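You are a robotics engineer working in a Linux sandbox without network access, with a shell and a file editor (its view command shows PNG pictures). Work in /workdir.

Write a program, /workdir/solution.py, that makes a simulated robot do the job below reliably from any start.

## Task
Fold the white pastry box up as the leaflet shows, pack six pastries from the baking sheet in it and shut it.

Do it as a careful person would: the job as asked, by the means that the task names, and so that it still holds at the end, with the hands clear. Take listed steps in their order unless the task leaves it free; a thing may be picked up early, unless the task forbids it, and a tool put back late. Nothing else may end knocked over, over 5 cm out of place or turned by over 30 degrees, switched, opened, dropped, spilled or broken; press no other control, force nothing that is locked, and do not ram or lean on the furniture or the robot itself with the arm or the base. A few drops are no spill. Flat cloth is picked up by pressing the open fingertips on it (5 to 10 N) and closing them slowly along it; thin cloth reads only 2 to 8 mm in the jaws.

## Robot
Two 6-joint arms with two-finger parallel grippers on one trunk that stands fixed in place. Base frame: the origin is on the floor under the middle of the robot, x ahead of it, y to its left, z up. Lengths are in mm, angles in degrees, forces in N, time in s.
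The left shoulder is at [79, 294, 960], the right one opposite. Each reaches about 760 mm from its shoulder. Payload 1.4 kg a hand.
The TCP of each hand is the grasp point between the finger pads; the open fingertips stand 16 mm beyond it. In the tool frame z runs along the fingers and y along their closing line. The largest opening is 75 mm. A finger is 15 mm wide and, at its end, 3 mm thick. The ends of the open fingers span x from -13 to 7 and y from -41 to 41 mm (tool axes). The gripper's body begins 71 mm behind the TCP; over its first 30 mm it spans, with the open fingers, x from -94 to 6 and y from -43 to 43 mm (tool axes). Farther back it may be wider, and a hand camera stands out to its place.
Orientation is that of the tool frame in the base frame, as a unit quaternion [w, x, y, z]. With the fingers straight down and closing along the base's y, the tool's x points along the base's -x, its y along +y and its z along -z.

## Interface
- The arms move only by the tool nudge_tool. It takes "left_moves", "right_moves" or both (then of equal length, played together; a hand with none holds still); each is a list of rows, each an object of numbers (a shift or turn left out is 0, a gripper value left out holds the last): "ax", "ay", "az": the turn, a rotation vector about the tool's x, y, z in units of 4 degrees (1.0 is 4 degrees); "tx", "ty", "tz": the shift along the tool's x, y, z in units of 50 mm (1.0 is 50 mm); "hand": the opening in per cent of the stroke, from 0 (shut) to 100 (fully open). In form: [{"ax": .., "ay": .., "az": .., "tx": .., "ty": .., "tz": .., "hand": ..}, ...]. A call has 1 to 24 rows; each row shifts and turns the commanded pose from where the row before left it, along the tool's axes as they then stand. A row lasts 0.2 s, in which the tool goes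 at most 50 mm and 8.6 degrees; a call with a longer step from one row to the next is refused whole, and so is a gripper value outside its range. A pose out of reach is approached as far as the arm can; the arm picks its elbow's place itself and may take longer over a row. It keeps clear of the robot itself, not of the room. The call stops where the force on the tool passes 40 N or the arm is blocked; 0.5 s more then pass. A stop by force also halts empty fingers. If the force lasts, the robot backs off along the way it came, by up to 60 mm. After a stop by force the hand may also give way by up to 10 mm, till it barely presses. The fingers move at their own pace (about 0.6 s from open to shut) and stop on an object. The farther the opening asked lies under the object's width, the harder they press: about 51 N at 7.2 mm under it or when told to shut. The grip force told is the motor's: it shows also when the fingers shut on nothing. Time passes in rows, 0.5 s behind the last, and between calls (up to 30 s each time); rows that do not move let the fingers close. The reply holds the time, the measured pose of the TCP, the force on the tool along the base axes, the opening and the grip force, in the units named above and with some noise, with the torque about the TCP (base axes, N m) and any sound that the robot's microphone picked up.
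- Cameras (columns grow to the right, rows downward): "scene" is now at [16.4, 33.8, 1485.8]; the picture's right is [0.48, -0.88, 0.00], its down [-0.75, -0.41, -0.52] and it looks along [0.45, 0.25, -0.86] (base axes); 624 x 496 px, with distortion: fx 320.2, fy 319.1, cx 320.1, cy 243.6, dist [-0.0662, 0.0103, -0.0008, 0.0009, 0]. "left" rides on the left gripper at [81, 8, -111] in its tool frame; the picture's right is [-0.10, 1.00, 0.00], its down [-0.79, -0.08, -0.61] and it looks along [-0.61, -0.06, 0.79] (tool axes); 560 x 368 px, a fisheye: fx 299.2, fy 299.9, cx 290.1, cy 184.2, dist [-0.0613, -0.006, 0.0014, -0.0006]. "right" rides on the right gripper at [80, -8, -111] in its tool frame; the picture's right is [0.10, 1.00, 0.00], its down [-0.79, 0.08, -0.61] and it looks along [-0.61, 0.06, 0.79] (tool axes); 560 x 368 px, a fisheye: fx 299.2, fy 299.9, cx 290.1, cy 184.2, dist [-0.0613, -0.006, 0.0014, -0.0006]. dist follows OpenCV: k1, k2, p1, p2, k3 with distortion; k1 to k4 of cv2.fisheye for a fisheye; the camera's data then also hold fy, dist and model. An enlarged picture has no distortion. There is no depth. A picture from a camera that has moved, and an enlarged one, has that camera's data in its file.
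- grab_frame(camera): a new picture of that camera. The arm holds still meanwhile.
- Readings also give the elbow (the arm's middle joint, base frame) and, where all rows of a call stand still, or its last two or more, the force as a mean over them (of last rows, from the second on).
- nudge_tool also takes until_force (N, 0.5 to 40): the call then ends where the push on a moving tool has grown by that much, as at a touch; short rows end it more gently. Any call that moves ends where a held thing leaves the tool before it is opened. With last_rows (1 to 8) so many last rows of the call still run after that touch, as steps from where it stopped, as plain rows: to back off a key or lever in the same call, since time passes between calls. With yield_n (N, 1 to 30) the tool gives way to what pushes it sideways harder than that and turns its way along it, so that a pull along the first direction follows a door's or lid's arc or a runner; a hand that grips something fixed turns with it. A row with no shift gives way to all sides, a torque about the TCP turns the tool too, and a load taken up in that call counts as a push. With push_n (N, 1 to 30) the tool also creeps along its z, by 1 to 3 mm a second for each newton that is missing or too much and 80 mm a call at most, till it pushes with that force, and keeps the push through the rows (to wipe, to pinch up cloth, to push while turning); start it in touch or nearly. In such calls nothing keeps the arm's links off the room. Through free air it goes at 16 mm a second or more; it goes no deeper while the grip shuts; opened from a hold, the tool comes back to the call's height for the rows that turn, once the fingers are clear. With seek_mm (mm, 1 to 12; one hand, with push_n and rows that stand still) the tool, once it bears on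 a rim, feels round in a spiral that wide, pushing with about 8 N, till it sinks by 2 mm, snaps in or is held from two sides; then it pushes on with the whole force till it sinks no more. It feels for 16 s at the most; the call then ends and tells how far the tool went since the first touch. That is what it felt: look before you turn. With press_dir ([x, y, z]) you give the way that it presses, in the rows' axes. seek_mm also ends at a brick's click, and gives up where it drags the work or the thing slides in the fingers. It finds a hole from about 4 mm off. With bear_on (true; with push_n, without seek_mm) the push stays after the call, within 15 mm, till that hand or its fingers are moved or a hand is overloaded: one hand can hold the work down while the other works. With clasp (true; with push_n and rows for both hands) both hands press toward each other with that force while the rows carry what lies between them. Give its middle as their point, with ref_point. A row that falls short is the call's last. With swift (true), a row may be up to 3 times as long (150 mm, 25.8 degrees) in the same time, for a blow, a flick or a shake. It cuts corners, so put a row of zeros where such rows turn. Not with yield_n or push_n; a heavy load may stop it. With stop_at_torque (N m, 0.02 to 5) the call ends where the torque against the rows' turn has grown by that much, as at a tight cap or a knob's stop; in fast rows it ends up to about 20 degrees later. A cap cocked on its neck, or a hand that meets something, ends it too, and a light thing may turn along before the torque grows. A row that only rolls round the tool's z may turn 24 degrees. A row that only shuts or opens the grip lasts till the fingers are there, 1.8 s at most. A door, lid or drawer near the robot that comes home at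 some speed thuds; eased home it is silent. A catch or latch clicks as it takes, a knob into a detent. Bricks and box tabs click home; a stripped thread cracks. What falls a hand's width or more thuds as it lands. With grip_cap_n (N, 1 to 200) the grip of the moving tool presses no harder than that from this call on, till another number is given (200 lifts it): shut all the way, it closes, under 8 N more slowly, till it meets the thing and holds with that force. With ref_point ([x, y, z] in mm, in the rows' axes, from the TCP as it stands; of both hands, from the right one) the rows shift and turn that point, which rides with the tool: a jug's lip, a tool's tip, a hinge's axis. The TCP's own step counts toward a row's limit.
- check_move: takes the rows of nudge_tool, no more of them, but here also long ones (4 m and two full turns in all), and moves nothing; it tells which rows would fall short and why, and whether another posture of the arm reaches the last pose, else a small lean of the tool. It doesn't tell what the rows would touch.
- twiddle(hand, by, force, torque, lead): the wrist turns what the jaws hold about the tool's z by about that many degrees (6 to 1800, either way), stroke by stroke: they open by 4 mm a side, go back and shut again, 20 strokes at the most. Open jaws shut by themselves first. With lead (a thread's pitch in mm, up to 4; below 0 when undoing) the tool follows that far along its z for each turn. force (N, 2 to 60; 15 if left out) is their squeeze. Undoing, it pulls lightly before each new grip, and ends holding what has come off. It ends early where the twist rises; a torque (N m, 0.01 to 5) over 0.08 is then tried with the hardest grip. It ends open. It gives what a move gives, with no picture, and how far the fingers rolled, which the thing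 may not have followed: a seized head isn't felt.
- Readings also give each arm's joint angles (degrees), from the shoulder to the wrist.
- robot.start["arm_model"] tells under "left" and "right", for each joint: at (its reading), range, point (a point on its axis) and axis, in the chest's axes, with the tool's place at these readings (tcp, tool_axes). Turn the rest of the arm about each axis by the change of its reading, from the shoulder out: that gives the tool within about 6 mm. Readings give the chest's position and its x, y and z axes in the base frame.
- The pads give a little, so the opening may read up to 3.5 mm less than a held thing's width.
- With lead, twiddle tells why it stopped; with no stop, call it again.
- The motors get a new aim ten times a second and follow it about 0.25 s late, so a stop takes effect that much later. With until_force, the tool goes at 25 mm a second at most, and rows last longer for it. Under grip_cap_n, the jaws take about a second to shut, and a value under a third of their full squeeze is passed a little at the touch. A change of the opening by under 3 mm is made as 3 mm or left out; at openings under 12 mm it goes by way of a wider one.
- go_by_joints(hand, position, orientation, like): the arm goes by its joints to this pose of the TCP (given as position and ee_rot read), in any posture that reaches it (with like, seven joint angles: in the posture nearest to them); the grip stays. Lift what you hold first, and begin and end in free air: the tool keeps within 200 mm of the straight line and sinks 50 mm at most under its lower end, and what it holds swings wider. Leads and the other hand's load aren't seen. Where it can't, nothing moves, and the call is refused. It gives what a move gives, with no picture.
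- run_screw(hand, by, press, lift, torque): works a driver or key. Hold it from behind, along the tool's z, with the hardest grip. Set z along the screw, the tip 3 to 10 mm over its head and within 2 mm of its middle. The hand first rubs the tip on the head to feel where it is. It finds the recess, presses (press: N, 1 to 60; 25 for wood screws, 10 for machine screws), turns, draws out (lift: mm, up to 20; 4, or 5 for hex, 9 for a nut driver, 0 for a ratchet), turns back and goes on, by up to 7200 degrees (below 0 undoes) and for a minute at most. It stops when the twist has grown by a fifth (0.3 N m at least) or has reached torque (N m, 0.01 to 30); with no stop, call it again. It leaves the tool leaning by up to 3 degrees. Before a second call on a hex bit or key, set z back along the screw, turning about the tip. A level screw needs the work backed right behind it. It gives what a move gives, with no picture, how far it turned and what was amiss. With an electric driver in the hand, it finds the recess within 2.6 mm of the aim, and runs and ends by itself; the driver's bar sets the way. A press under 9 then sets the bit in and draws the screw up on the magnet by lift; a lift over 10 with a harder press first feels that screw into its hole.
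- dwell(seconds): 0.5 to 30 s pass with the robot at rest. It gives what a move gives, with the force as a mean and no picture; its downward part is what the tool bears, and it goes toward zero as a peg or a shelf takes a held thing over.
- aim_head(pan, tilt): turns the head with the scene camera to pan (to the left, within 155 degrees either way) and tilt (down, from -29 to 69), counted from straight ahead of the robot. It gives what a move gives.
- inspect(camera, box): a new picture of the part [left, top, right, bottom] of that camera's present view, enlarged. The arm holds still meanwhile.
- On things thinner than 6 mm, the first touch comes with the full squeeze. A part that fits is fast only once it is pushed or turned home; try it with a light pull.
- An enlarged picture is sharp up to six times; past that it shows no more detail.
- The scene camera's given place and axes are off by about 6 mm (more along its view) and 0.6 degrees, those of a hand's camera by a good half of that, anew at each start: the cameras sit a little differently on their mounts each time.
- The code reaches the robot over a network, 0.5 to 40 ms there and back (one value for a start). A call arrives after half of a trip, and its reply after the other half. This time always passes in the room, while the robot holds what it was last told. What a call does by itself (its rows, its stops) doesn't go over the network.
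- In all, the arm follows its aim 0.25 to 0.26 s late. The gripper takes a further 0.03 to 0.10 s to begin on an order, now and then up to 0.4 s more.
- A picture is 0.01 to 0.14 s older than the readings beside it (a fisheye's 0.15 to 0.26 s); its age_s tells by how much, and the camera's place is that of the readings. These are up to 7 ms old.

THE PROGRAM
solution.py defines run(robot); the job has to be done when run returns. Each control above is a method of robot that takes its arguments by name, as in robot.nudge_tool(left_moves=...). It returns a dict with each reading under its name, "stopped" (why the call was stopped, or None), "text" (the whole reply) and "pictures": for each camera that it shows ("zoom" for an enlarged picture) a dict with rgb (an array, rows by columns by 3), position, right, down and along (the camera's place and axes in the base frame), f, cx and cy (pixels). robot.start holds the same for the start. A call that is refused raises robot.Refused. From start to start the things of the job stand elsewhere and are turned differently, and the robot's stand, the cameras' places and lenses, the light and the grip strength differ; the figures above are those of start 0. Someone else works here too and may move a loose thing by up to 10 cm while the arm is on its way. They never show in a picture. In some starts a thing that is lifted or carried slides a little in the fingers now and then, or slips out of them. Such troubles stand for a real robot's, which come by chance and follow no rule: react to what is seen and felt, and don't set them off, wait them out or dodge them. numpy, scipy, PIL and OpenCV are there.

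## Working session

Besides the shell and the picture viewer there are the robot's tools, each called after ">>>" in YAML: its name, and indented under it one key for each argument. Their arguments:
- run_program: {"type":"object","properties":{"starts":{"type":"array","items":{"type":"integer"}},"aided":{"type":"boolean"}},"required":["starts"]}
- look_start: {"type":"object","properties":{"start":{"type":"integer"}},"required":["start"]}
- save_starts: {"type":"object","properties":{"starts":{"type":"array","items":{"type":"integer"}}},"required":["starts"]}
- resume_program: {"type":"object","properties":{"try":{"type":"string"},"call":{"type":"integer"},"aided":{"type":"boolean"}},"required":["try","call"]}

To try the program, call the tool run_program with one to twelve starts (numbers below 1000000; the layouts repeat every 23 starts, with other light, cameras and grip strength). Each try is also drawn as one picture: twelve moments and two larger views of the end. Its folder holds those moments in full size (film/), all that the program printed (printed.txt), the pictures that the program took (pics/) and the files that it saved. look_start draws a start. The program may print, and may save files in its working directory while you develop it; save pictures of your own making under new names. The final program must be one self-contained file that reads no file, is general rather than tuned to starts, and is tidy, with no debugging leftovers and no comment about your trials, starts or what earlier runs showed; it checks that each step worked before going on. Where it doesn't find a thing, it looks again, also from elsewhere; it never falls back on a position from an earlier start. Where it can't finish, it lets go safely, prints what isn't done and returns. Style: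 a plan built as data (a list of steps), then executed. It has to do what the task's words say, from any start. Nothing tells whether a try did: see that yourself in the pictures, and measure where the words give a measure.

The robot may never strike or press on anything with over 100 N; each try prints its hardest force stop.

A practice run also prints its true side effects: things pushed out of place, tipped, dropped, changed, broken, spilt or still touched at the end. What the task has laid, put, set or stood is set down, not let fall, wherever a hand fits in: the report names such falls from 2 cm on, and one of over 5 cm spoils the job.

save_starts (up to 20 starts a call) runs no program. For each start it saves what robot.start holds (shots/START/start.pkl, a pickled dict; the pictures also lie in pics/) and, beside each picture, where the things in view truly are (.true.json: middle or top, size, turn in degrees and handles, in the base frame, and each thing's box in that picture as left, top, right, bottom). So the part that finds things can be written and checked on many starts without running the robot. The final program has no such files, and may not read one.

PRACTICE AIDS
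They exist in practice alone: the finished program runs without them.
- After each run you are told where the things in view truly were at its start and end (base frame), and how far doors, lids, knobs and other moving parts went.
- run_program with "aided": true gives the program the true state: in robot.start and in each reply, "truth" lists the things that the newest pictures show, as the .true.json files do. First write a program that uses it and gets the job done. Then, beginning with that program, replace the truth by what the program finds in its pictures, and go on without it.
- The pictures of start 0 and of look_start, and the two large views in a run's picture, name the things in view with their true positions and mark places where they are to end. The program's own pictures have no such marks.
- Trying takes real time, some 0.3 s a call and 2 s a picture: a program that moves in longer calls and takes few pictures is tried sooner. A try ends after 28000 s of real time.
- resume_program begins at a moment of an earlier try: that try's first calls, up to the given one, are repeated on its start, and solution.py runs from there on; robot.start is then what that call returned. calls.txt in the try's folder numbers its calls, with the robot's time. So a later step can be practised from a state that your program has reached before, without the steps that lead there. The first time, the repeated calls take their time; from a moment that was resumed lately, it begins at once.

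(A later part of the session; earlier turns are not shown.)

```bash
cd /workdir; cat src/b_arm.py
```

```text
# ---------------------------------------------------------------- arms

JOINTS = [0, 1, 3, 4, 5, 6]
STIFFNESS = np.radians([80, 80, 80, 10, 10, 10])     # N m per degree
DEAD_BAND = vec(0.2, 0.45, 0.5, 0.42, 0.3, 0.32)     # what friction keeps a joint short of its aim
FLEX = 0.08 / STIFFNESS                              # give that the motors' readings do not show
TORQUE_NOISE = vec(0.7, 1, 1, 0.1, 0.1, 0.1)
AMPLE = 12.0                                         # a margin to the joints' ends past which more is no better
MOST_TRAIL = 13.0                                    # a joint that trails its aim by more counts as blocked
ELBOW_STRAIGHT = 14.0
STROKE = 75.0
TIP = vec(0, 0, 16)
TABLE = 740.0
HOVER = TABLE + 110
MOUNT_FRONT, MOUNT_TOP = 150.0, 895.0                # the plate that carries the arms
FINGER = np.array([(x, y, z) for z, wide, thick in ((16, 5, 2.5), (2, 16, 4), (-12, 28, 6), (-35, 56, 16), (-58, 85, 25))
                   for x in np.linspace(-wide, 6, 2 + wide // 30) for y in (0, thick)], float)
BULK = np.array([(x, y, z) for x in (-94, -60, -27, 6) for y in (-45, -15, 15, 45) for z in (-68, -100, -135)]
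                + [(x, y, z) for x in (70, 106) for y in (-25, 0, 25) for z in (-102, -138)] + [(20, 0, -150), (45, 0, -140)]
                + [(-44 + 45 * np.cos(a), 45 * np.sin(a), z) for a in np.arange(8) * np.pi / 4 for z in range(-165, -290, -30)])


@dataclass
class Aim:
    """The tool's point `at` lies on `point`; there it pushes on the world with `force` and twists it with `torque`."""
    point: np.ndarray
    axes: np.ndarray
    gap: float = None
    at: np.ndarray = field(default_factory=TIP.copy)
    force: np.ndarray = field(default_factory=lambda: np.zeros(3))
    torque: np.ndarray = field(default_factory=lambda: np.zeros(3))

    def about(self, at):
        """The same pose, told by another point of the tool."""
        return replace(self, point=self.point + self.axes @ (at - self.at), at=at)

    def shifted(self, shift, **changes):
        return replace(self, point=self.point + shift, **changes)

    def turned(self, origin, rotvec, **changes):
        step = turn(rotvec)
        return replace(self, point=origin + step @ (self.point - origin), axes=step @ self.axes, **changes)

    def back(self, distance, **changes):
        """Drawn back along the fingers."""
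        return self.shifted(-distance * self.axes[:, 2], **changes)

    def idle(self):
        return replace(self, force=np.zeros(3), torque=np.zeros(3))

    def tcp(self):
        return self.point - self.axes @ self.at

    def hull(self):
        """Points on the outside of the gripper, its camera and its wrist."""
        finger = FINGER + Y * (self.gap or 0) / 2
        return np.vstack([finger, finger * vec(1, -1, 1), BULK]) @ self.axes.T + self.tcp()

    def bulk(self):
        """The hull without the fingers' ends."""
        points = self.hull()
        return points[(points - self.tcp()) @ self.axes[:, 2] < -30]

    def off_plate(self):
        points = self.bulk()
        return np.maximum(points[:, 0] - MOUNT_FRONT, points[:, 2] - MOUNT_TOP).min() > 15

    def clearance(self, points):
        """About how far the points are from the hand."""
        x, y, z = ((points - self.tcp()) @ self.axes).T
        y, half = np.abs(y), (self.gap or 0) / 2
        wide, thick = np.interp(-z, [-16, 12, 58], [5, 28, 88]), np.interp(-z, [-16, 12, 55], [2.5, 6, 25])
        parts = [(x - 6, (-wide - x) * 0.7, half - y, y - half - thick, z - 16, -71 - z),
                 (x - 8, -94 - x, y - 45, z + 66, -140 - z),
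                 (x - 106, 70 - x, y - 25, z + 102, -140 - z),
                 (x - 70, -x, y - 12, z + 130, -160 - z),
                 (np.hypot(x + 44, y) - 45, z + 135, -290 - z)]
        return min(np.max(part, axis=0).min(initial=999) for part in parts)

    def toward(self, other, share):
        def mix(a, b):
            return a + (b - a) * share
        axes = turn(turn_of(other.axes @ self.axes.T) * share) @ self.axes
        return Aim(mix(self.point, other.point), axes, mix(self.gap, other.gap), mix(self.at, other.at),
                   mix(self.force, other.force), mix(self.torque, other.torque))


class Arm:
    """Kinematics of one arm, its measured errors, and what it was last told."""

    def __init__(self, start, name):
        model = start["arm_model"][name]
        chest, origin = np.array(start["chest axes"]).T, np.array(start["chest position"])
        self.name = name
        self.side = 1 if name == "left" else -1
        self.home = np.array(model["at"], float)[JOINTS]
        self.range = np.array(model["range"], float)[JOINTS]
        self.range[2, 0] = ELBOW_STRAIGHT
        self.points = np.array(model["point"])[JOINTS] @ chest.T + origin
        self.spins = unit(np.array(model["axis"])[JOINTS] @ chest.T)
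        self.home_tcp = chest @ np.array(model["tcp"]) + origin
        self.home_axes = Rotation.from_matrix(chest @ np.array(model["tool_axes"]).T).as_matrix()
        self.offset = np.zeros(6)
        self.mount = np.zeros(6)
        self.room = None
        self.tightest = AMPLE
        self.read(start)
        self.adopt(self.gap)
        self.astray = False         # whether a stop has left the robot's own command in doubt
        camera, (tcp, axes) = start["pictures"][name], self.chain(self.q)[:2]
        frame = Rotation.from_matrix(np.column_stack([camera["right"], camera["down"], camera["along"]])).as_matrix()
        self.camera = axes.T @ (camera["position"] - tcp), axes.T @ frame

    def chain(self, q):
        """TCP, tool axes, and each joint's place and axis."""
        axes, shift, points, spins = np.eye(3), np.zeros(3), [], []
        for point, spin, angle in zip(self.points, self.spins, q - self.home):
            points.append(axes @ point + shift)
            spins.append(axes @ spin)
            step = turn(spin * angle)
            shift = shift + axes @ (point - step @ point)
            axes = axes @ step
        return axes @ self.home_tcp + shift, axes @ self.home_axes, np.array(points), np.array(spins)

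    def solve(self, tcp, axes, q, margin=0.0):
        """Joint angles near q that give the pose with that margin to the joints' ends, or None."""
        low, high = self.range[:, 0] + margin, self.range[:, 1] - margin
        for _ in range(40):
            place, frame, points, spins = self.chain(q)
            error = np.r_[tcp - place, 200 * np.radians(turn_of(axes @ frame.T))]
            if np.linalg.norm(error) < 0.03:
                return q
            jacobian = np.vstack([cross(spins, place - points).T, 200 * spins.T])
            step = np.degrees(np.linalg.solve(jacobian.T @ jacobian + 30 * np.eye(6), jacobian.T @ error))
            after = np.clip(q + step * min(1.0, 20 / np.abs(step).max()), low, high)
            if np.abs(after - q).max() < 1e-4:
                break
            q = after
        return None

    def levers(self, q, at):
        """Joint torques (N m) for each newton at the tool's point `at`."""
        tcp, axes, points, spins = self.chain(q)
        return cross(spins, tcp + axes @ at - points) / 1000

    def sag(self, q):
        tcp, axes, points, spins = self.chain(q)
        masses = [(1, 1.47, (points[1] + points[2]) / 2), (2, 0.98, (points[2] + points[3]) / 2),
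                  (3, 0.47, points[4]), (4, 0.4, points[5]), (5, 0.7, tcp + axes @ vec(-26, 0, -93))]
        torque = np.zeros(6)
        for last, mass, centre in masses:
            torque[:last + 1] -= 9.81e-3 * mass * cross(spins, centre - points)[:last + 1, 2]
        return FLEX * torque

    def note(self, tcp, axes, near):
        exact = self.solve(tcp, axes, near, -5)
        self.q = near if exact is None else exact

    def read(self, reply):
        w, x, y, z = reply[self.name + "_ee_rot"]
        self.note(np.array(reply[self.name + "_position"], float), Rotation.from_quat([x, y, z, w]).as_matrix(),
                  np.array(reply[self.name + "_joint angles"], float)[JOINTS])
        self.gap = float(reply[self.name + "_finger_gap"])

    def adopt(self, gap):
        """Take the pose as read for the commanded one."""
        self.told = self.due = self.wanted = self.q.copy()
        self.slack = np.zeros(6)
        self.aim = Aim(*self.pose(), gap)

    def load(self):
        """Joint torques with which the arm presses on something."""
        return STIFFNESS * (self.told - self.slack - self.q)

    def true_angles(self):
        return self.q + self.offset + self.sag(self.q) - FLEX * self.load()

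    def pose(self, at=TIP):
        """Where the tool's point `at` truly is, and the tool's axes."""
        tcp, axes = self.chain(self.true_angles())[:2]
        return tcp + axes @ at, axes

    def push(self, at=None):
        """The force that the tool puts on the world, reckoned from how far the joints trail."""
        levers = self.levers(self.q, self.aim.at if at is None else at)
        return np.linalg.lstsq(levers / TORQUE_NOISE[:, None], self.load() / TORQUE_NOISE, rcond=None)[0]

    def bearing(self, point):
        return np.degrees(np.arctan2(*(point - self.points[0])[1::-1]))

    def middle(self, point):
        """A posture in the middle of the joints' ranges that faces the point."""
        wrist = self.chain(np.r_[self.home[:4], 90, 0])[0]
        return vec(self.home[0] + self.spins[0, 2] * wrap(self.bearing(point) - self.bearing(wrist)), 35, 95, 40, 90, 0)

    def angles_for(self, aim, near=None, margin=4.0):
        """The readings at which the tool is truly at the aim, and the torques for its force; None out of reach."""
        q = self.solve(aim.tcp(), aim.axes, self.middle(aim.point) if near is None else near + self.offset, -4)
        if q is None:
            return None
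        torque = self.levers(q, aim.at) @ aim.force + self.chain(q)[3] @ aim.torque
        q = q - self.offset - self.sag(q) + FLEX * torque
        for angles in (q, q + torque / STIFFNESS):
            if np.any(angles < self.range[:, 0] + margin) or np.any(angles > self.range[:, 1] - margin):
                return None
        return q, torque

    def row(self, gap):
        """The next row toward the joint angles that are due."""
        tcp, axes = self.chain(self.told)[:2]
        for share in 0.8 ** np.arange(20):
            told = self.due if share == 1 else self.told + share * (self.due - self.told)
            new_tcp, new_axes = self.chain(told)[:2]
            shift, angle = axes.T @ (new_tcp - tcp), turn_of(axes.T @ new_axes)
            if np.linalg.norm(shift) < 49 and np.linalg.norm(angle) < 8.4:
                break
        self.told = told
        row = dict(zip(("tx", "ty", "tz", "ax", "ay", "az"), map(float, np.r_[shift / 50, angle / 4])))
        row["hand"] = float(np.clip(100 * gap / STROKE, 0, 100))
        return row

    def steps_to(self, aim, pace):
        """Number of rows from the last aim to this one."""
        shift = np.linalg.norm(aim.tcp() - self.aim.tcp()) + 2.5 * np.linalg.norm(aim.force - self.aim.force)
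        angle = np.linalg.norm(turn_of(aim.axes @ self.aim.axes.T)) + 0.9 * np.linalg.norm(aim.force - self.aim.force)
        return int(np.ceil(max(shift / pace, angle / min(7.0, 0.5 * pace), 1)))

    def rows_to(self, aim, count):
        """Rows to the aim, with what friction and the wanted force take added to the command."""
        start = self.aim
        if abs(start.at[1] - aim.at[1]) > abs(start.gap - aim.gap) / 2 + 1 or np.any(start.at[::2] != aim.at[::2]):
            start = start.about(aim.at)
        rows = []
        for share in np.arange(1, count + 1) / count:
            between = start.toward(aim, share)
            found = self.angles_for(between, self.wanted, 0.8)
            if found is None:
                raise OutOfReach(f"the {self.name} hand cannot reach {between.point.round()}")
            rows.append(self.row_for(*found, between.gap))
        self.aim = aim
        return rows

    def row_for(self, q, torque, gap):
        self.slack = np.clip(self.slack + 4 * (q - self.wanted), -DEAD_BAND, DEAD_BAND)
        self.wanted = q
        self.due = q + torque / STIFFNESS + self.slack
        return self.row(gap)

    def clear(self, aim, spare=7):
        """Whether the hand keeps off the robot's plate, the table and the other things on it."""
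        return aim.off_plate() and (self.room is None or self.room.spare(aim.bulk()) > spare)

    def freed(self, aim, floor, things):
        """The nearest aim, higher or nearer to the shoulder, at which the hand is in free air and not under that floor."""
        inward = unit((self.points[0] - aim.point) * vec(1, 1, 0))
        lift = max(floor - aim.point[2], 0)
        for up, back in sorted(product(range(0, 130, 16), range(0, 130, 20)), key=sum):
            moved = aim.shifted(Z * (lift + up) + inward * back)
            if self.clear(moved, 15) and moved.clearance(things) > 8 and self.angles_for(moved):
                return moved
        return aim

    def swing_to(self, aim, things):
        """Aims on the way that the joints take to this one, kept as high as the lower end and clear of the things."""
        found = self.angles_for(aim)
        if found is None:
            raise OutOfReach(f"the {self.name} hand cannot reach {aim.point.round()}")
        start, end = self.wanted + self.offset + self.sag(self.wanted), found[0] + self.offset + self.sag(found[0])
        count = max(int(np.ceil(np.abs(end - start).max() / 9)), 1)
        floor = min(self.aim.about(TIP).point[2], aim.about(TIP).point[2])
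        poses = [self.chain(start + (end - start) * share)[:2] for share in np.arange(1, count) / count]
        return [self.freed(Aim(tcp + axes @ TIP, axes, aim.gap), floor, things) for tcp, axes in poses] + [aim]

    def margin(self, aims):
        """How far the joints stay from their ends on the way through the aims; below 0 where one is out of reach."""
        least, near = 90.0, None
        for aim in aims:
            found = self.angles_for(aim, near, 0.0) if self.clear(aim) else None
            if found is None:
                return -1.0
            near = found[0]
            told = near + found[1] / STIFFNESS
            if not Aim(*self.chain(told)[:2], aim.gap, np.zeros(3)).off_plate():
                return -1.0
            low, high = np.minimum(near, told) - self.range[:, 0], self.range[:, 1] - np.maximum(near, told)
            stretch, wind_up = low[2] ** 2 / 100, 4 * (MOST_TRAIL - np.abs(told - near).max())
            least = min(least, *low, *high, stretch, wind_up)
        return least

    def best(self, options, aims_of, others=(), things=None):
        """The first option whose aims leave ample room to the joints' ends and to the other hand's aims, else the roomiest."""
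        tree = cKDTree(np.vstack([aim.hull() for aim in others])) if others else None
        chosen, most = None, 2.0
        for option in options:
            aims = aims_of(option)
            score = min(AMPLE, (min(tree.query(aim.hull())[0].min() for aim in aims) - 22) / 2) if others else AMPLE
            if things is not None and score > most:
                score = min(score, 1.5 * min(aim.clearance(things) for aim in aims))
            score = min(score, self.margin(aims)) if score > most else score
            if score > most:
                chosen, most = option, score
            if most >= AMPLE:
                break
        if chosen is None:
            raise OutOfReach(f"the {self.name} hand finds no way to the work")
        self.tightest = min(self.tightest, most)
        return chosen

    def over(self, aim, height):
        """The aim raised toward that height as far as the arm reaches, without its force."""
        free = aim.idle()
        lifts = (free.shifted(Z * lift) for lift in np.arange(height - aim.point[2], 0, -8))
        return next((lifted for lifted in lifts if self.angles_for(lifted, None, 5)), free)

    def miss(self):  #D
        return self.pose(self.aim.at)[0] - self.aim.point  #D

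    def here(self):
        """An idle aim at the pose that the tool has."""
        return Aim(*self.pose(), self.aim.gap)


class Body:
    """Both arms, and the calls that move them."""

    def __init__(self, robot):
        self.robot = robot
        self.left, self.right = Arm(robot.start, "left"), Arm(robot.start, "right")
        self.arms = (self.left, self.right)
        self.reply = robot.start
        self.things = np.zeros((0, 3))      # points that a hand on its way has to clear
        self.clicks = 0

    def other(self, arm):
        return self.right if arm is self.left else self.left

    def take(self, reply):
        self.reply = reply
        self.clicks += sum(line.count("click") for line in reply["text"].splitlines() if line.startswith("heard"))
        if "heard" in reply["text"]: log("SOUND", [l for l in reply["text"].split("\n") if "heard" in l])  #D
        for arm in self.arms:
            arm.read(reply)

    def play(self, rows, **options):
        for first in range(0, max(map(len, rows.values())), 24):
            moves = {arm.name + "_moves": part[first:first + 24] for arm, part in rows.items()}
            self.take(self.robot.nudge_tool(**moves, **options))
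            if "short by" in self.reply["text"]: log("SHORT", [l for l in self.reply["text"].split("\n") if "short by" in l])  #D
            if self.reply["stopped"]:
                for arm in self.arms:
                    arm.adopt(arm.gap if arm in rows else arm.aim.gap)
                    arm.astray = True
                raise Stopped(f"a move was {self.reply['stopped']}")

    def move(self, paths, pace=35.0, rest=0, **options):
        """Lead each arm through its list of aims; the lists' items are reached together."""
        saved = {arm: dict(vars(arm)) for arm in paths}
        rows = {arm: [] for arm in paths}
        try:
            for index in range(max(map(len, paths.values()))):
                aims = {arm: path[min(index, len(path) - 1)] for arm, path in paths.items()}
                aims = {arm: aim if aim.gap is not None else replace(aim, gap=arm.aim.gap) for arm, aim in aims.items()}
                count = max(arm.steps_to(aim, pace) for arm, aim in aims.items())
                for arm, aim in aims.items():
                    rows[arm] += arm.rows_to(aim, count)
        except Failed:
            for arm, state in saved.items():
                vars(arm).update(state)
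            raise
        while any(arm.told is not arm.due for arm in paths):
            for arm in paths:
                rows[arm].append(arm.row(arm.aim.gap))
        self.play({arm: part + [{"hand": part[-1]["hand"]}] * rest for arm, part in rows.items()}, **options)

    def go(self, arm, *aims, **options):
        self.move({arm: list(aims)}, **options)

    def grip(self, arm, gap, cap, rows=2):
        """Work the fingers alone, with no more than that force."""
        arm.aim = replace(arm.aim, gap=gap)
        self.play({arm: [{"hand": 100 * gap / STROKE}] * rows}, grip_cap_n=cap)

    def persist(self, paths, **options):
        """Move on although the card gives way between the fingers or holds a hand back."""
        holds = {arm: [arm.aim] for arm in self.arms if arm.aim.force.any()}
        for _ in range(3):
            with suppress(Stopped):
                return self.move(paths, **options)
            paths = {**holds, **paths}
            log("  persist", self.reply["stopped"])  #D

    def insist(self, arm, aim, **options):
        self.persist({arm: [aim]}, **options)

    def guide(self, arm, aim, drift, ways, rounds=2, pace=12):
        """Go to the aim and make up what the tool misses it by along those ways; returns the new allowance."""
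        for _ in range(rounds):
            self.insist(arm, aim.shifted(drift), pace=pace)
            miss = ways @ (arm.pose(aim.at)[0] - aim.point)
            drift = drift - 0.8 * miss @ ways
            if np.linalg.norm(miss) < 3:
                break
        return drift

    def reset(self, arm):
        """Set the robot's command anew to the one that is reckoned with here."""
        tcp, axes = arm.chain(arm.told)[:2]
        quaternion = np.roll(Rotation.from_matrix(axes).as_quat(), 1)
        with suppress(self.robot.Refused):
            self.take(self.robot.go_by_joints(hand=arm.name, position=tcp.tolist(), orientation=quaternion.tolist(),
                                              like=list(map(float, self.reply[arm.name + "_joint angles"]))))
            arm.astray = bool(self.reply["stopped"])
        log("  reset", arm.name, arm.astray, arm.told - arm.q)  #D

    def travel(self, goals, rest=0):
        """Swing each arm through free air to its aim."""
        for arm in goals:
            if np.abs(arm.told - arm.q).max() > 2: log("ASTRAY", arm.name, arm.astray, arm.told - arm.q)  #D
            if arm.astray:
                self.reset(arm)
        things = np.vstack([self.things] + [arm.aim.hull() for arm in self.arms if arm not in goals])
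        self.move({arm: arm.swing_to(aim, things) for arm, aim in goals.items()}, pace=45, rest=rest)

    def park(self, *arms):
        """Lift the hands off the work and swing them out of the head's view."""
        goals = {arm: Aim(vec(290, arm.side * 520, TABLE + 200), downward(arm.side * 35, 15), STROKE) for arm in arms}
        goals = {arm: aim for arm, aim in goals.items() if np.linalg.norm(arm.aim.point - aim.point) > 40}
        for arm in goals:
            if arm.aim.point[2] < HOVER - 10:
                self.go(arm, arm.over(arm.aim, HOVER))
        if goals:
            self.travel(goals)

    def wait(self, seconds):
        self.take(self.robot.dwell(seconds=seconds))

    def grips(self, arm, least, most):
        return least < arm.gap < most


class Rehearsal(Body):
    """Stands in for the robot to find out whether moves are in reach; nothing moves."""

    def __init__(self, body):
        vars(self).update(vars(body))
        self.left, self.right = self.arms = tuple(map(copy, body.arms))
        for arm in self.arms:
            arm.tightest, arm.astray = AMPLE, False

    def move(self, paths, **_):
        for arm, path in paths.items():
            for aim in path:
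                found = arm.angles_for(aim, arm.wanted, 1.5)
                if found is None:
                    raise OutOfReach(f"the {arm.name} hand cannot reach {aim.point.round()}")
                arm.q = arm.wanted = found[0]
                arm.told, arm.slack = found[0] + found[1] / STIFFNESS, np.zeros(6)
                arm.aim = aim if aim.gap is not None else replace(aim, gap=arm.aim.gap)
                arm.gap = max(arm.aim.gap, CARD)

    def play(self, rows, **_):
        pass

    def wait(self, seconds):
        pass

    def grips(self, arm, least, most):
        return True
```

```bash
cd /workdir; cat src/c_box.py src/g_plan.py
```

```text
# ---------------------------------------------------------------- the blank

CARD = 2.8
ROLLED = {"front wall": 89, "wall top": 80, "inner wall": 100}      # the folds with the tabs in their slots
FRONT_EARS = ("left front ear", "right front ear")


@dataclass
class Panel:
    parent: str
    hinge: np.ndarray       # a point of the crease in the flat blank
    outward: np.ndarray     # from the crease into this panel
    outline: np.ndarray


def blank_panels():
    def mirrored(points):
        return [(-u, v) for u, v in points[::-1]]

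    def add(name, parent, hinge, outward, outline):
        panels[name] = Panel(parent, vec(*hinge, CARD / 2), vec(*outward, 0), np.array(outline, float))

    def middle(name, parent, hinge, way, half):
        add(name, parent, (0, hinge), (0, way), half + mirrored(half))

    def pair(name, parent, hinge, outward, outline):
        add("right " + name, parent.format("right"), hinge, outward, outline)
        add("left " + name, parent.format("left"), (-hinge[0], hinge[1]), (-outward[0], outward[1]), mirrored(outline))

    panels = {}
    middle("base", None, 0, 0, [(101.5, -76.7), (101.5, 76.7)])
    pair("side", "base", (101.5, 0), (1, 0), [(101.5, -73.3), (144.6, -73.3), (144.6, 73.3), (101.5, 73.3)])
    pair("front ear", "{} side", (124, -73.3), (0, -1),
         [(105.3, -73.3), (105.3, -128.5), (133.5, -128.5), (143, -109), (143, -73.3)])
    pair("back ear", "{} side", (124, 73.3), (0, 1), [(105.3, 73.3), (143, 73.3), (143, 104), (133, 123.6), (105.3, 123.6)])
    middle("front wall", "base", -76.7, -1, [(103, -119.7), (103, -76.7)])
    middle("wall top", "front wall", -119.7, -1, [(99.2, -126.6), (99.2, -119.7)])
    middle("inner wall", "wall top", -126.6, -1,
           [(38, -166.8), (40, -169.7), (71, -169.7), (73, -166.8), (96.3, -166.8), (99, -126.6)])
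    middle("back wall", "base", 76.7, 1, [(101.7, 76.7), (101.7, 119.9)])
    middle("lid", "back wall", 119.9, 1, [(97.4, 119.9), (97.4, 263)])
    pair("lid wing", "lid", (97.3, 191), (1, 0),
         [(97.3, 126.3), (104, 129), (112, 135.5), (120, 144), (126.5, 153.5), (132.5, 164.5), (132.5, 243), (97.3, 256)])
    middle("lid flap", "lid", 263, 1, [(93, 263), (81, 298)])
    return panels


PANELS = blank_panels()
SLOTS = [np.array([(u - 18.5, -72.3), (u - 18.5, -67.4), (u + 18.5, -67.4), (u + 18.5, -72.3)]) for u in (-56.4, 56.4)]


def edge_samples(outline, step):
    """Points along a polygon's sides, with their normals to the right of the way round."""
    points, normals = [], []
    for a, b in zip(outline, np.roll(outline, -1, axis=0)):
        length = np.linalg.norm(b - a)
        count = max(1, int(length / step)) if length >= 6 else 0
        for share in (np.arange(count) + 0.5) / max(count, 1):
            points.append(a + (b - a) * (1.5 + share * (length - 3)) / length)
            normals.append(vec(b[1] - a[1], a[0] - b[0]) / length)
    return np.reshape(points, (-1, 2)), np.reshape(normals, (-1, 2))


def within(outline, points):
    """Which of the points lie inside the polygon."""
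    inside = np.zeros(points.shape[:-1], bool)
    x, y = points[..., 0], points[..., 1]
    for (ax, ay), (bx, by) in zip(outline, np.roll(outline, -1, axis=0)):
        if ay != by:
            inside ^= ((ay > y) != (by > y)) & (x < ax + (y - ay) * (bx - ax) / (by - ay))
    return inside


def lifted(points, height):
    return np.column_stack([points, np.full(len(points), height)])


def blank_edges(step=5.0):
    """Samples of the blank's cuts and creases: their panel's number, place, outward normal and whether the card is cut there."""
    parts = []
    for number, outline in [*enumerate(panel.outline for panel in PANELS.values()), *((0, slot) for slot in SLOTS)]:
        points, normals = edge_samples(outline, step)
        joined = np.array([within(panel.outline, points + normals) for panel in PANELS.values()])
        cut = ~joined.any(0) | any(outline is slot for slot in SLOTS)
        once = cut | joined[:number].any(0)
        parts.append([part[once] for part in (np.full(len(points), number), lifted(points, 0.0), lifted(normals, 0.0), cut)])
    return [np.concatenate(column) for column in zip(*parts)]


def half_planes(outline, count=12):
    """The panel's convex hull as that many rows (a, b, c), with a u + b v + c <= 0 inside."""
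    return np.resize(ConvexHull(outline).equations, (count, 3))


NAMES = list(PANELS)
EDGE_PANEL, EDGE_POINT, EDGE_NORMAL, EDGE_CUT = blank_edges()
BOUNDS = np.array([half_planes(panel.outline) for panel in PANELS.values()])


def family(name):
    """The panel and all that hang on it."""
    return [name] + [member for other, panel in PANELS.items() if panel.parent == name for member in family(other)]


def face_points(name, step=7.0):
    outline = PANELS[name].outline
    grid = np.stack(np.meshgrid(*map(np.arange, outline.min(0) + 1, outline.max(0), (step, step))), -1).reshape(-1, 2)
    return lifted(np.vstack([grid[within(outline, grid)], edge_samples(outline, step)[0]]), CARD / 2)


FACES = {name: face_points(name) for name in PANELS}


@dataclass
class Crease:
    """A crease in the base frame; a panel at 0 degrees lies `out` from it and at 90 degrees `up`."""
    origin: np.ndarray
    out: np.ndarray
    up: np.ndarray

    @property
    def axis(self):
        return cross(self.out, self.up)

    def way(self, angle):
        return np.cos(np.radians(angle)) * self.out + np.sin(np.radians(angle)) * self.up

    def point(self, angle, radius):
        return self.origin + radius * self.way(angle)

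    def slid(self, along):
        return replace(self, origin=self.origin + along * self.axis)


@dataclass
class Box:
    """Where the box lies and how far each crease is folded."""
    x: float
    y: float
    yaw: float
    folds: dict = field(default_factory=dict)

    @property
    def axes(self):
        return turn(Z * self.yaw)

    def at(self, u, v=None, w=0.0):
        """A point of the box frame in the base frame."""
        local = u if v is None else vec(u, v, w)
        return local @ self.axes.T + vec(self.x, self.y, TABLE)

    def local(self, points):
        return (points - vec(self.x, self.y, TABLE)) @ self.axes

    def holds(self, point):
        return within(PANELS["base"].outline, self.local(point))

    def toward(self, other, share):
        return replace(self, x=self.x + (other.x - self.x) * share, y=self.y + (other.y - self.y) * share,
                       yaw=self.yaw + wrap(other.yaw - self.yaw) * share)

    def moved(self, change):
        return replace(self, x=self.x + change[0], y=self.y + change[1], yaw=wrap(self.yaw + change[2]))

    def apart(self, other):
        """About how far the rim of the base moves from this pose to the other."""
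        return np.hypot(other.x - self.x, other.y - self.y) + 2.5 * abs(wrap(other.yaw - self.yaw))

    def folded(self, changes):
        return replace(self, folds={**self.folds, **changes})

    def placement(self, name):
        """The turn and shift that take a panel from the flat blank to its place in the base frame."""
        panel = PANELS[name]
        if panel.parent is None:
            return self.axes, vec(self.x, self.y, TABLE)
        axes, shift = self.placement(panel.parent)
        if not self.fold(name):
            return axes, shift
        fold = turn(cross(panel.outward, Z) * self.fold(name))
        return axes @ fold, shift + axes @ (panel.hinge - fold @ panel.hinge)

    def placements(self):
        return map(np.array, zip(*map(self.placement, PANELS)))

    def crease(self, name):
        panel = PANELS[name]
        axes, shift = self.placement(panel.parent)
        return Crease(axes @ panel.hinge + shift, axes @ panel.outward, axes @ Z)

    def fold(self, name):
        return self.folds.get(name, 0.0)

    def rolled(self):
        return sum(map(self.fold, ROLLED)) > 245

    def on(self, name, points):
        """Points of a panel, given in the flat blank, in the base frame."""
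        axes, shift = self.placement(name)
        return np.asarray(points, float) @ axes.T + shift

    def cloud(self, *left_out):
        """Points all over the panels that stand off the table."""
        points = np.vstack([self.on(name, FACES[name]) for name in PANELS if name not in left_out])
        return points[points[:, 2] > TABLE + 12]


# ---------------------------------------------------------------- the job

PLACES = [(u, v) for v in (36, -24) for u in (58, 0, -58)]


class Job(Hands):
    """The steps of the job. Each is one attempt, made on the state that the last look gave."""

    def __init__(self, body, eyes):
        super().__init__(body, eyes)
        self.bends = {}             # how far each crease was last bent
        self.calibrated = False

    def find_blank(self):
        self.body.park(*self.body.arms)
        self.box = self.seen = self.eyes.calibrate(self.eyes.survey())
        self.calibrated = True

    def prise_either(self):
        """Prise up the side that is the easier to reach, going on with one that has begun to rise."""
        def ease(name):
            radius = np.linalg.norm((self.box.crease(name).origin - self.left.points[0])[:2])
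            return min(self.rehearse(Job.lever, (name,), self.box), 7) + 2 * (self.box.fold(name) > 5) - radius / 200

        self.lever(max(SIDES, key=ease))

    def overbend(self, name, rest, most):
        """How far to bend the crease for it to come to rest at that angle."""
        if name in self.bends and self.box.fold(name) > 0.45 * self.bends[name]:
            to = self.bends[name] * rest / self.box.fold(name)
        else:
            to = rest / self.kept
        self.bends = {**self.bends, name: min(to, most)}
        return self.bends[name]

    def fold_side(self, name):
        first = next((side for side in SIDES if side in self.bends and self.box.fold(side) > 55), None)
        if first:
            self.kept = np.clip(self.box.fold(first) / self.bends[first], 0.45, 0.75)
        self.bend_side(name, self.overbend(name, UPRIGHT if first else 77, 165))

    def fold_ear(self, name):
        self.bend_ear(name, self.overbend(name, 88, 165))

    def fold_flap(self, name, rest, moment):
        self.bend_flap(name, self.overbend(name, rest, 165), moment)

    def packed(self):
        """The pastries that lie well inside the box."""
        return [place for place in self.pastries if (np.abs(self.box.local(place)[:2] - (0, 8)) < (73, 46)).all()]

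    def pack_one(self):
        packed = self.packed()
        loose = [place for place in self.pastries if not any(place is other for other in packed)]
        if not loose:
            raise Failed("no further pastry is to be seen")
        source = min(loose, key=lambda place: np.linalg.norm(self.box.local(place)))
        spots = [(u + du, v + dv) for u, v in PLACES for du, dv in sorted(product((0, -5, 5, -10, 10), (0, -5, 5)), key=np.linalg.norm)]
        targets = [self.box.at(u, v, CARD + PASTRY_HEIGHT / 2) for u, v in spots]
        target = max(targets, key=lambda spot: min([np.linalg.norm((spot - place)[:2]) for place in packed] + [51]))
        self.move_pastry(source, target)

    def shut(self):
        self.swing_lid()
        self.tuck()

    def rehearse(self, action, arguments, box):
        """The least margin that the action would have with the box at that pose; below 0 where it cannot be done."""
        job = copy(self)
        job.body, job.eyes = Rehearsal(self.body), Foresight(self.eyes.room)
        job.left, job.right = job.body.arms
        job.pastries = [box.at(self.box.local(place)) if self.box.holds(place) else place for place in self.pastries]
        job.box = box
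        job.expect({})
        try:
            action(job, *arguments)
        except OutOfReach:
            return -1.0
        return min(arm.tightest for arm in job.body.arms)

    def pose_for(self, step, slack):
        """The pose nearest to the step's station that is clear of the other things and lets the hands do the step."""
        box = self.box
        station = replace(step.station, folds=box.folds, yaw=box.yaw if step.station.yaw is None else step.station.yaw)
        poses = [station.moved(change) for change in product(range(-45, 46, 15), range(-75, 121, 15), step.turns)]
        leeways = self.eyes.room.leeway(box, [(pose.x, pose.y, pose.yaw) for pose in poses])
        ranked = sorted([(station.apart(pose) + 6 * max(22 - leeway, 0), pose) for pose, leeway in zip(poses, leeways) if leeway > -15]
                        + [(station.apart(box) - slack, box)], key=lambda item: item[0])
        tried = []
        for _, pose in ranked:
            if pose is box or all(pose.apart(other) > 28 for _, other in tried if other is not box):
                tried.append((self.rehearse(step.action, step.arguments, pose) + 3 * (pose is box), pose))
                if tried[-1][0] >= step.margin or len(tried) >= 45:
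                    break
        margin, pose = max(tried, key=lambda item: item[0])
        log('  pose', vec(pose.x, pose.y, pose.yaw), 'here' if pose is box else '', 'margin', margin, 'of', len(tried))  #D
        if margin < 2.1:
            raise OutOfReach("there is no place for the box at which the hands can do this")
        return pose

    def attempt(self, step):
        for slides in range(5 if step.station else 0):
            pose = self.pose_for(step, step.slack + 15 * slides)
            if pose is self.box:
                break
            slide = self.carry_toward if max(map(self.box.fold, SIDES)) >= PRISED else self.drag_toward
            slide(pose)
            self.look()
        step.action(self, *step.arguments)


@dataclass
class Step:
    text: str
    done: callable              # tells from the job's last look whether the step is done
    action: callable
    arguments: tuple = ()
    station: Box = None         # about where the box has to lie for it
    slack: float = 35           # how far off the box may be left
    turns: tuple = (0, -8, 8, -16, 16)
    margin: float = 7
    tries: int = 5


def stands(name, least):
    return lambda job: job.box.fold(name) >= least


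def plan():
    across, along = Box(400, 290, -92), Box(425, 245, -12)
    steps = [Step("find the flat blank", lambda job: job.calibrated, Job.find_blank, tries=4),
             Step("prise a side up", lambda job: max(map(job.box.fold, SIDES)) >= PRISED, Job.prise_either, (), Box(440, 280, None), 60,
                  turns=(0,), tries=10)]
    for name in SIDES:
        steps += [Step(f"prise the {name} up", stands(name, PRISED), Job.lever, (name,), across, 60, tries=10)]
    for name in SIDES:
        steps += [Step(f"fold the {name} up", stands(name, 85), Job.fold_side, (name,), across, 45, tries=6)]
    for name in ("right back ear", "right front ear", "left back ear", "left front ear"):
        steps += [Step(f"fold the {name} in", stands(name, 81), Job.fold_ear, (name,), along, 60)]
    return steps + [
        Step("fold the front wall up", stands("front wall", 42), Job.tip_up, ("front wall", 91, 10), Box(420, 300, 0), turns=(0, -6, 6)),
        Step("roll the inner wall in till its tabs click", lambda job: job.box.rolled(), Job.roll_over, (),
             Box(410, 230, 22), 20),
        Step("fold the back wall and the lid up", stands("back wall", 12), Job.tip_up, ("back wall", 48, 1), Box(420, 270, -7), turns=(0, -6, 6)),
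        Step("fold the lid's flap in", stands("lid flap", 52), Job.fold_flap, ("lid flap", 59, 0.36), Box(460, 245, 15)),
        Step("fold the lid's right wing in", stands("right lid wing", 87), Job.fold_flap, ("right lid wing", 92, 0.25), Box(365, 345, -86),
             60, (0, -10, 10, -20, -30)),
        Step("fold the lid's left wing in", stands("left lid wing", 87), Job.fold_flap, ("left lid wing", 92, 0.25), Box(365, 290, -80),
             90, (0, -10, 10, -20, 20)),
        Step("stand the back wall up", stands("back wall", 33), Job.stand_back_wall, (), Box(425, 240, 27), 15),
        Step("pack six pastries", lambda job: len(job.packed()) >= 6, Job.pack_one, (), Box(370, 170, 15), 70, tries=16),
        Step("shut the lid", lambda job: job.box.fold("back wall") + job.box.fold("lid") > 176, Job.shut, (), Box(425, 240, 27), 15,
             margin=4),
    ]


def carry_out(job, step):
    """Look, and try the step till it is seen to be done."""
    seen = True
    for _ in range(step.tries):
        if seen and step.done(job):
            return True
        try:
            if seen:
                job.attempt(step)
        except Failed as reason:
            print(f"{step.text}: {reason}")
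            log('FAILED', step.text, reason)  #D
            job.let_go()
        try:
            if job.calibrated:
                job.look()
            seen = True
        except Failed as reason:
            print(f"{step.text}: {reason}")
            log('BLIND', step.text, reason)  #D
            seen = False
    return seen and step.done(job)


def run(robot):
    body = Body(robot)
    job, steps = Job(body, Eyes(body)), plan()
    for number, step in enumerate(steps):
        if not carry_out(job, step):
            print("Not done: " + "; ".join(later.text for later in steps[number:]))
            return
    print("The box is folded, packed and shut.")
```

```bash
cd /workdir; cat src/d_see.py
```

```text
# ---------------------------------------------------------------- cameras

@dataclass
class View:
    """A picture with its camera's place and axes (columns: right, down, along)."""
    lens: dict
    place: np.ndarray
    axes: np.ndarray
    hidden: np.ndarray = None       # pixels where the robot itself may show

    @classmethod
    def of(cls, picture):
        axes = np.column_stack([picture["right"], picture["down"], picture["along"]])
        return cls(picture, np.array(picture["position"], float), Rotation.from_matrix(axes).as_matrix())

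    @property
    def rgb(self):
        return self.lens["rgb"]

    def moved(self, change):
        return replace(self, place=self.place + change[:3], axes=turn(change[3:]) @ self.axes)

    def onto(self, points, height):
        """Where the rays through the points meet the level at that height."""
        rays = points - self.place
        return self.place + rays * (height - self.place[2]) / rays[..., 2:]

    def pixels(self, points):
        lens, local = self.lens, (np.asarray(points, float) - self.place) @ self.axes
        depth = np.maximum(local[..., 2], 1.0)
        x, y = local[..., 0] / depth, local[..., 1] / depth
        if lens.get("model") == "fisheye":
            radius = np.maximum(np.hypot(local[..., 0], local[..., 1]), 1e-9)
            angle = np.minimum(np.arctan2(radius, local[..., 2]), 1.6)
            scale = angle * (1 + sum(k * angle ** (2 * i + 2) for i, k in enumerate(lens["dist"]))) / radius
            x, y = local[..., 0] * scale, local[..., 1] * scale
        elif lens.get("model") == "radial":
            k1, k2, p1, p2, k3 = lens["dist"]
            square = x * x + y * y
            gain = 1 + k1 * square + k2 * square ** 2 + k3 * square ** 3
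            x, y = (x * gain + 2 * p1 * x * y + p2 * (square + 2 * x * x),
                    y * gain + 2 * p2 * x * y + p1 * (square + 2 * y * y))
        return np.stack([lens["f"] * x + lens["cx"], lens.get("fy", lens["f"]) * y + lens["cy"]], -1)


def sample(image, pixels, outside=None):
    columns, rows = np.ascontiguousarray(np.moveaxis(pixels, -1, 0), np.float32)
    if outside is None:
        return cv2.remap(image, columns, rows, cv2.INTER_LINEAR, borderMode=cv2.BORDER_REPLICATE)
    return cv2.remap(image, columns, rows, cv2.INTER_NEAREST, borderValue=outside)


def hand_parts(gap):
    """Corners of convex pieces that enclose the gripper, in the tool frame."""
    finger = [(6, 0, 16), (-5, 0, 16), (6, 2.5, 16), (-5, 2.5, 16), (6, 0, -12), (6, 6, -12), (-28, 6, -12), (-28, 0, -12)]
    root = finger[4:] + [(6, 25, -55), (6, 0, -65), (-65, 25, -52), (-90, 25, -65), (-90, 0, -65), (6, 25, -65)]
    parts = [(np.array(part, float) + vec(0, gap / 2, 0)) * vec(1, side, 1) for side in (1, -1) for part in (finger, root)]
    return parts + [np.array([(x, y, z) for x in (-94, 8) for y in (-45, 45) for z in (-64, -100)], float)]


def arm_parts(arm):
    """Corners of convex pieces that enclose the whole arm, in the base frame."""
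    tcp, axes, joints, _ = arm.chain(arm.true_angles())
    ball = unit(np.array([corner for corner in product((-1, 0, 1), repeat=3) if np.abs(corner).sum() % 2], float))
    links = [np.vstack([joints[i] + radius * ball, joints[i + 1] + radius * ball]) for i, radius in enumerate((75, 80, 85, 65, 60))]
    mount = np.vstack([arm.camera[0] + 32 * ball, vec(-20, 0, -160) + 14 * ball])
    return links + [part @ axes.T + tcp for part in hand_parts(arm.gap) + [BULK[BULK[:, 0] < 10], mount]]


def filled(corners):
    first, second = np.triu_indices(len(corners), 1)
    return np.vstack([corners] + [corners[first] * t + corners[second] * (1 - t) for t in (0.25, 0.5, 0.75)])


def paint(view, parts, grow):
    mask = np.zeros(view.rgb.shape[:2], np.uint8)
    for corners in parts:
        pixels = np.clip(view.pixels(filled(corners)), -4000, 4000)
        cv2.fillConvexPoly(mask, cv2.convexHull(pixels.round().astype(np.int32)), 1)
    return cv2.dilate(mask, np.ones((2 * grow + 1, 2 * grow + 1), np.uint8))


def colours(view):
    """Maps that shadows hardly change: tint (blue against red) and lack of green; and the brightness."""
    red, green, blue = np.moveaxis(np.log(cv2.GaussianBlur(view.rgb.astype(np.float32), (0, 0), 0.7) + 8), -1, 0)
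    return blue - red, 0.62 * red + 0.38 * blue - green, blue


# ---------------------------------------------------------------- the table, seen from above

CELL = 4.0
GROUND = np.stack([*np.meshgrid(np.arange(100, 950, CELL), np.arange(-620, 860, CELL), indexing="ij")], -1)
GROUND = np.dstack([GROUND, np.full(GROUND.shape[:2], TABLE)])
UNDER_PLATE = 192.0                 # the robot's plate hides the table up to here
LOW, SOFT, TALL = 26, 120, 250      # heights of the baking sheet with its pastries, of cloth, and of anything else


def lookup(grid, points):
    cells = ((points[..., :2] - GROUND[0, 0, :2]) / CELL).round().astype(int)
    return grid[np.clip(cells[..., 0], 0, grid.shape[0] - 1), np.clip(cells[..., 1], 0, grid.shape[1] - 1)]


def distance_to(mask):
    return CELL * np.minimum(cv2.distanceTransform((~mask).astype(np.uint8), cv2.DIST_L2, 5), 999)


def opened(mask, radius):
    return distance_to(distance_to(~mask) > radius) <= radius


def patches(mask):
    count, labels = cv2.connectedComponents(mask.astype(np.uint8))
    return [labels == label for label in range(1, count)]


def from_above(view):
    """The colour maps over the table's plane, and where the picture shows it."""
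    pixels = view.pixels(GROUND)
    return [sample(image, pixels) for image in colours(view)], (sample(view.hidden, pixels, 1) == 0) & (GROUND[..., 0] > UNDER_PLATE)


def silhouette(view, box):
    """The part of the table that the box hides from the camera."""
    mask = np.zeros(GROUND.shape[:2], np.uint8)
    for name, panel in PANELS.items():
        cells = (view.onto(box.on(name, lifted(panel.outline, CARD / 2)), TABLE) - GROUND[0, 0])[:, 1::-1] / CELL
        cv2.fillPoly(mask, [(cells * 8).round().astype(np.int32)], 1, shift=3)
    return mask > 0


class Room:
    """The table top and what else stands on it."""

    def __init__(self, view):
        (tint, red, light), seen = from_above(view)
        ahead = seen & (np.abs(GROUND[..., :2] - (540, 200)) < (220, 330)).all(-1)
        self.tint = np.percentile(tint[ahead], 28)
        wood = seen & (np.abs(tint - self.tint) < 0.17)
        self.red, self.light = np.median(red[wood & ahead]), np.median(light[wood & ahead])
        wood = opened(wood & (light > self.light - 0.35), 24)
        top = np.any([patch for patch in patches(wood) if (patch & ahead).any()], axis=0)
        if not top.any():
            raise Failed("the table is not to be seen")
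        corners = cv2.boxPoints(cv2.minAreaRect(np.argwhere(top)[:, ::-1].astype(np.int32)))
        self.inside = distance_to(cv2.fillConvexPoly(np.zeros(top.shape, np.uint8), corners.round().astype(np.int32), 1) == 0)
        self.things = np.zeros(top.shape)
        self.chart()

    def chart(self):
        self.free = distance_to(self.things > 0) - distance_to(self.things == 0)
        self.height = TABLE + np.max([height * (distance_to(self.things >= height) < spare)
                                      for height, spare in ((LOW, 10), (SOFT, 22), (TALL, 22))], axis=0)

    def update(self, view, box):
        """Note the things that the picture shows beside the box."""
        (tint, red, light), seen = from_above(view)
        seen &= distance_to(silhouette(view, box)) > 9
        cloth = opened(seen & (red > self.red + 0.15), 8)
        other = seen & (self.inside > 14) & (np.abs(tint - self.tint) > 0.2) & (distance_to(cloth) > 12)
        things = SOFT * cloth
        for patch in patches(opened(~opened(~other, 6), 8)):
            if self.inside[patch].max() > 45:
                bright = (patch & (light > self.light)).sum() * CELL ** 2 > 6000
                things[patch] = TALL if bright else LOW
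        self.things = np.where(seen, things, self.things)
        self.chart()

    def bare(self, points):
        """Which points of the table's plane are bare wood."""
        return (lookup(self.inside, points) > 5) & (lookup(self.free, points) > 5) & (points[..., 0] > UNDER_PLATE)

    def spare(self, points):
        """How far the points are above the things on the table."""
        return (points[:, 2] - lookup(self.height, points)).min()

    def leeway(self, box, poses):
        """How far the box would stay from the other things and from falling off the table at each pose (x, y, yaw)."""
        rim = box.local(np.vstack([box.on(name, lifted(edge_samples(panel.outline, 14)[0], 0)) for name, panel in PANELS.items()]))
        poses = np.asarray(poses, float)
        spots = (rim[:, 0] + 1j * rim[:, 1]) * np.exp(1j * np.radians(poses[:, 2:])) + poses[:, :1] + 1j * poses[:, 1:2]
        return np.minimum(lookup(self.free, np.dstack([spots.real, spots.imag])).min(1), lookup(self.inside, poses) - 45)

    def route(self, box, goal):
        """Poses in short steps that lead the box to the goal, by a detour where that keeps it off the other things."""
        def leg(first, last):
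            count = 1 + int(first.apart(last) / 30)
            return [first.toward(last, share) for share in np.arange(1, count + 1) / count]

        def cost(poses):
            leeway = self.leeway(box, [(pose.x, pose.y, pose.yaw) for pose in poses])
            return sum(a.apart(b) for a, b in zip([box] + poses, poses)) + 12 * np.maximum(16 - leeway, 0).sum()

        half = box.toward(goal, 0.5).yaw
        detours = [replace(box, x=x, y=y, yaw=yaw) for x, y, yaw in
                   product((370, 420, 470), range(150, 451, 60), (box.yaw, half, goal.yaw, half + 180))]
        return min([leg(box, goal)] + [leg(box, via) + leg(via, goal) for via in detours], key=cost)

    def search(self, view, box, turns, radius):
        """The poses within that radius of the box at which its silhouette fits the picture best."""
        (tint, _, light), seen = from_above(view)
        telling = seen & (self.inside > 0) & (self.things < TALL) & (tint > self.tint - 0.15)
        card = np.where((tint > self.tint + 0.2) & (light > self.light - 0.45), 1, -1) * telling
        near = np.linalg.norm(GROUND[..., :2] - (box.x, box.y), axis=-1) < radius
        centre = np.array(card.shape) // 2
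        found = []
        for angle in turns:
            model = Box(*GROUND[(*centre,)][:2], box.yaw + angle, box.folds)
            mask = silhouette(view.moved(vec(model.x - box.x, model.y - box.y, 0, 0, 0, 0)), model)
            ring = ~mask & (distance_to(mask) < 18)
            fit = cv2.filter2D(card.astype(np.float32), -1, mask / mask.sum() - ring / ring.sum(), borderType=cv2.BORDER_CONSTANT)
            cell = np.unravel_index(np.argmax(np.where(near, fit, -9)), fit.shape)
            found.append((fit[cell], Box(*GROUND[cell][:2], wrap(model.yaw), box.folds)))
        poses = []
        for _, pose in sorted(found, key=lambda item: -item[0]):
            if all(pose.apart(other) > 35 for other in poses):
                poses.append(pose)
        return poses


# ---------------------------------------------------------------- fitting the box's edges to a picture

def card_map(view):
    """An image in which the white card is high, and the table and the card's brown cut faces are low."""
    tint, _, light = colours(view)
    return tint + 0.3 * light


class Edges:
    """The edges of the box at which a camera sees white card give way to the table or to a cut face."""

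    def __init__(self, view, box, room, names=NAMES):
        axes, shifts = box.placements()
        eyes = np.einsum("pji,pj->pi", axes, view.place - shifts)

        def nearest_card(points, skip):
            """The share of the way to each point at which its ray meets the first panel."""
            rays = np.einsum("pji,nj->npi", axes, points - view.place)
            share = (CARD / 2 - eyes[:, 2]) / (rays[..., 2] + 1e-9)
            hits = np.dstack([eyes[:, :2] + share[..., None] * rays[..., :2], np.ones(share.shape)])
            met = (np.einsum("npi,pki->npk", hits, BOUNDS).max(-1) < 0) & (np.arange(len(axes)) != skip)
            return np.where(met, share, np.inf).min(1)

        chosen = np.isin(EDGE_PANEL, [NAMES.index(name) for name in names if not (name in FRONT_EARS and box.rolled())])
        panel, normal, cut = EDGE_PANEL[chosen], EDGE_NORMAL[chosen], EDGE_CUT[chosen]
        face = np.sign(eyes[panel, 2:] - CARD / 2) * Z
        local = EDGE_POINT[chosen] + (Z + face) * CARD / 2
        sight = unit(eyes[panel] - local)
        width = CARD * np.maximum((sight * normal).sum(1), 0)
        brown = cut & (width > 1.1)
        side = unit(cross(cross(Z, normal), sight))
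        side *= np.sign((side * (normal - face * brown[:, None])).sum(1, keepdims=True))
        local = np.where(cut[:, None], local, EDGE_POINT[chosen] + (Z + side / 2) * CARD / 2)
        self.panel, self.local = panel, local
        points, beyond = self.place(axes, shifts), self.place(axes, shifts, side * (width[:, None] + 3))
        distance = np.linalg.norm(points - view.place, axis=1)
        visible = (nearest_card(points, panel[:, None]) - 1) * distance > -0.7
        backed = np.isfinite(nearest_card(beyond, -1))
        framed = ~backed & room.bare(view.onto(beyond, TABLE)) & (np.abs(sight[:, 2]) > 0.08)
        near, far = visible & (brown | framed), visible & brown & backed
        self.panel = np.r_[panel[near], panel[far]]
        self.local = np.vstack([local[near], (local - face * CARD)[far]])
        tangent = cross(Z, np.vstack([normal[near], normal[far]]))
        self.pixels = view.pixels(self.place(axes, shifts))
        along = view.pixels(self.place(axes, shifts, tangent)) - self.pixels
        outward = view.pixels(self.place(axes, shifts, np.vstack([side[near], -side[far]]))) - self.pixels
        across = unit(np.stack([-along[:, 1], along[:, 0]], -1) + 1e-9)
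        self.across = across * np.sign((outward * across).sum(1, keepdims=True))
        keep = sample(view.hidden, np.vstack([self.pixels, vec(0, 0)])[None], 1)[0, :-1] == 0
        self.panel, self.local, self.pixels, self.across = (part[keep] for part in (self.panel, self.local, self.pixels, self.across))

    def place(self, axes, shifts, offset=0.0):
        return np.einsum("nij,nj->ni", axes[self.panel], self.local + offset) + shifts[self.panel]

    def evidence(self, image):
        """Positive for each point that lies on a step of the image, negative for each that does not."""
        if not len(self.panel):
            return np.zeros(0)
        inner, outer = sample(image, np.stack([self.pixels - 1.5 * self.across, self.pixels + 1.5 * self.across]))
        return np.clip((inner - outer) / 0.25, 0, 1) - 0.35

    def steps(self, image, hidden, reach):
        """How far along its normal each point's step lies, and whether there is one."""
        offsets = np.arange(-reach - 1, reach + 1.01, 0.5)
        line = self.pixels[:, None] + offsets[None, :, None] * self.across[:, None]
        beside = np.stack([-self.across[:, 1], self.across[:, 0]], -1)[:, None]
        profile = sum(sample(image, line + k * beside) for k in (-1.5, 0, 1.5)) / 3
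        drop = np.minimum(profile[:, :-4] - profile[:, 4:], 0.6) * (sample(hidden, line, 1)[:, 2:-2] == 0)
        offsets, index = offsets[2:-2], np.arange(len(line))
        best = np.clip(np.argmax(drop * np.exp(-0.5 * (offsets / reach) ** 2), 1), 1, len(offsets) - 2)
        before, peak, after = drop[index, best - 1], drop[index, best], drop[index, best + 1]
        fraction = np.clip((before - after) / (2 * np.minimum(before - 2 * peak + after, -1e-6)), -1, 1)
        return offsets[best] + 0.5 * fraction, peak > 0.09


@dataclass
class Fit:
    view: View
    box: Box
    information: np.ndarray
    matched: int
    expected: int

    def good(self, least=60, share=0.65):
        return self.matched >= max(least, share * self.expected)

    def merit(self):
        return self.matched - 0.5 * self.expected


def fit_edges(room, place, spread, reaches, names=NAMES):
    """Fit values with that spread about 0, where place(values) gives the view and the box that they stand for."""
    values, prior = np.zeros(len(spread)), np.asarray(spread, float) ** -2
    image = card_map(place(values)[0])
    for reach in reaches:
        view, box = place(values)
        edges = Edges(view, box, room, names)
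        if len(edges.panel) < 10:
            return Fit(view, box, np.diag(prior), 0, 0)

        def outward(trial):
            seen, shape = place(trial)
            return ((seen.pixels(edges.place(*shape.placements())) - edges.pixels) * edges.across).sum(1)

        offsets, found = edges.steps(image, view.hidden, reach)
        slopes = np.stack([outward(values + 0.01 * e) / 0.01 for e in np.eye(len(values))], 1)[found]
        offsets, change = offsets[found], np.zeros(len(values))
        for scale in reach / vec(2, 4, 6, 8):
            weights = (1 + ((offsets - slopes @ change) / max(scale, 0.6)) ** 2) ** -1.5 / max(scale, 0.7) ** 2 / 3
            information = slopes.T @ (slopes * weights[:, None]) + np.diag(prior)
            change = np.linalg.solve(information, slopes.T @ (weights * offsets) - values * prior)
        values = values + change
    return Fit(*place(values), information, int((np.abs(offsets - slopes @ change) < 1.3).sum()), len(found))


def fit_view(room, view, box, spread):
    """Where the camera must be for the box to show as it does."""
    return fit_edges(room, lambda values: (view.moved(values), box), spread, (28, 20, 14, 9, 5, 3, 2, 2))


def fit_box(room, view, box, loose, reaches, names=NAMES):
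    """The pose of the box, and the folds that `loose` gives a spread for."""
    def place(values):
        return view, box.moved(values).folded({name: box.fold(name) + change for name, change in zip(loose, values[3:])})
    return fit_edges(room, place, [12, 12, 4, *loose.values()], reaches, names)


def scan_fold(room, view, box, name, low, high):
    """The angle between those at which the panel's edges fit the picture best; in doubt, the one expected."""
    image, names = card_map(view), family(name)
    crease = box.crease(name)
    length = max(np.linalg.norm(cross(box.on(member, FACES[member]) - crease.origin, crease.axis), axis=1).max() for member in names)
    angles = np.arange(max(low, -30 if "ear" in name else -3), high, 80 / length)
    scores = [Edges(view, box.folded({name: angle}), room, names).evidence(image).sum() for angle in angles]
    return angles[np.argmax(scores - 0.04 * np.abs(angles - box.fold(name)))]
```

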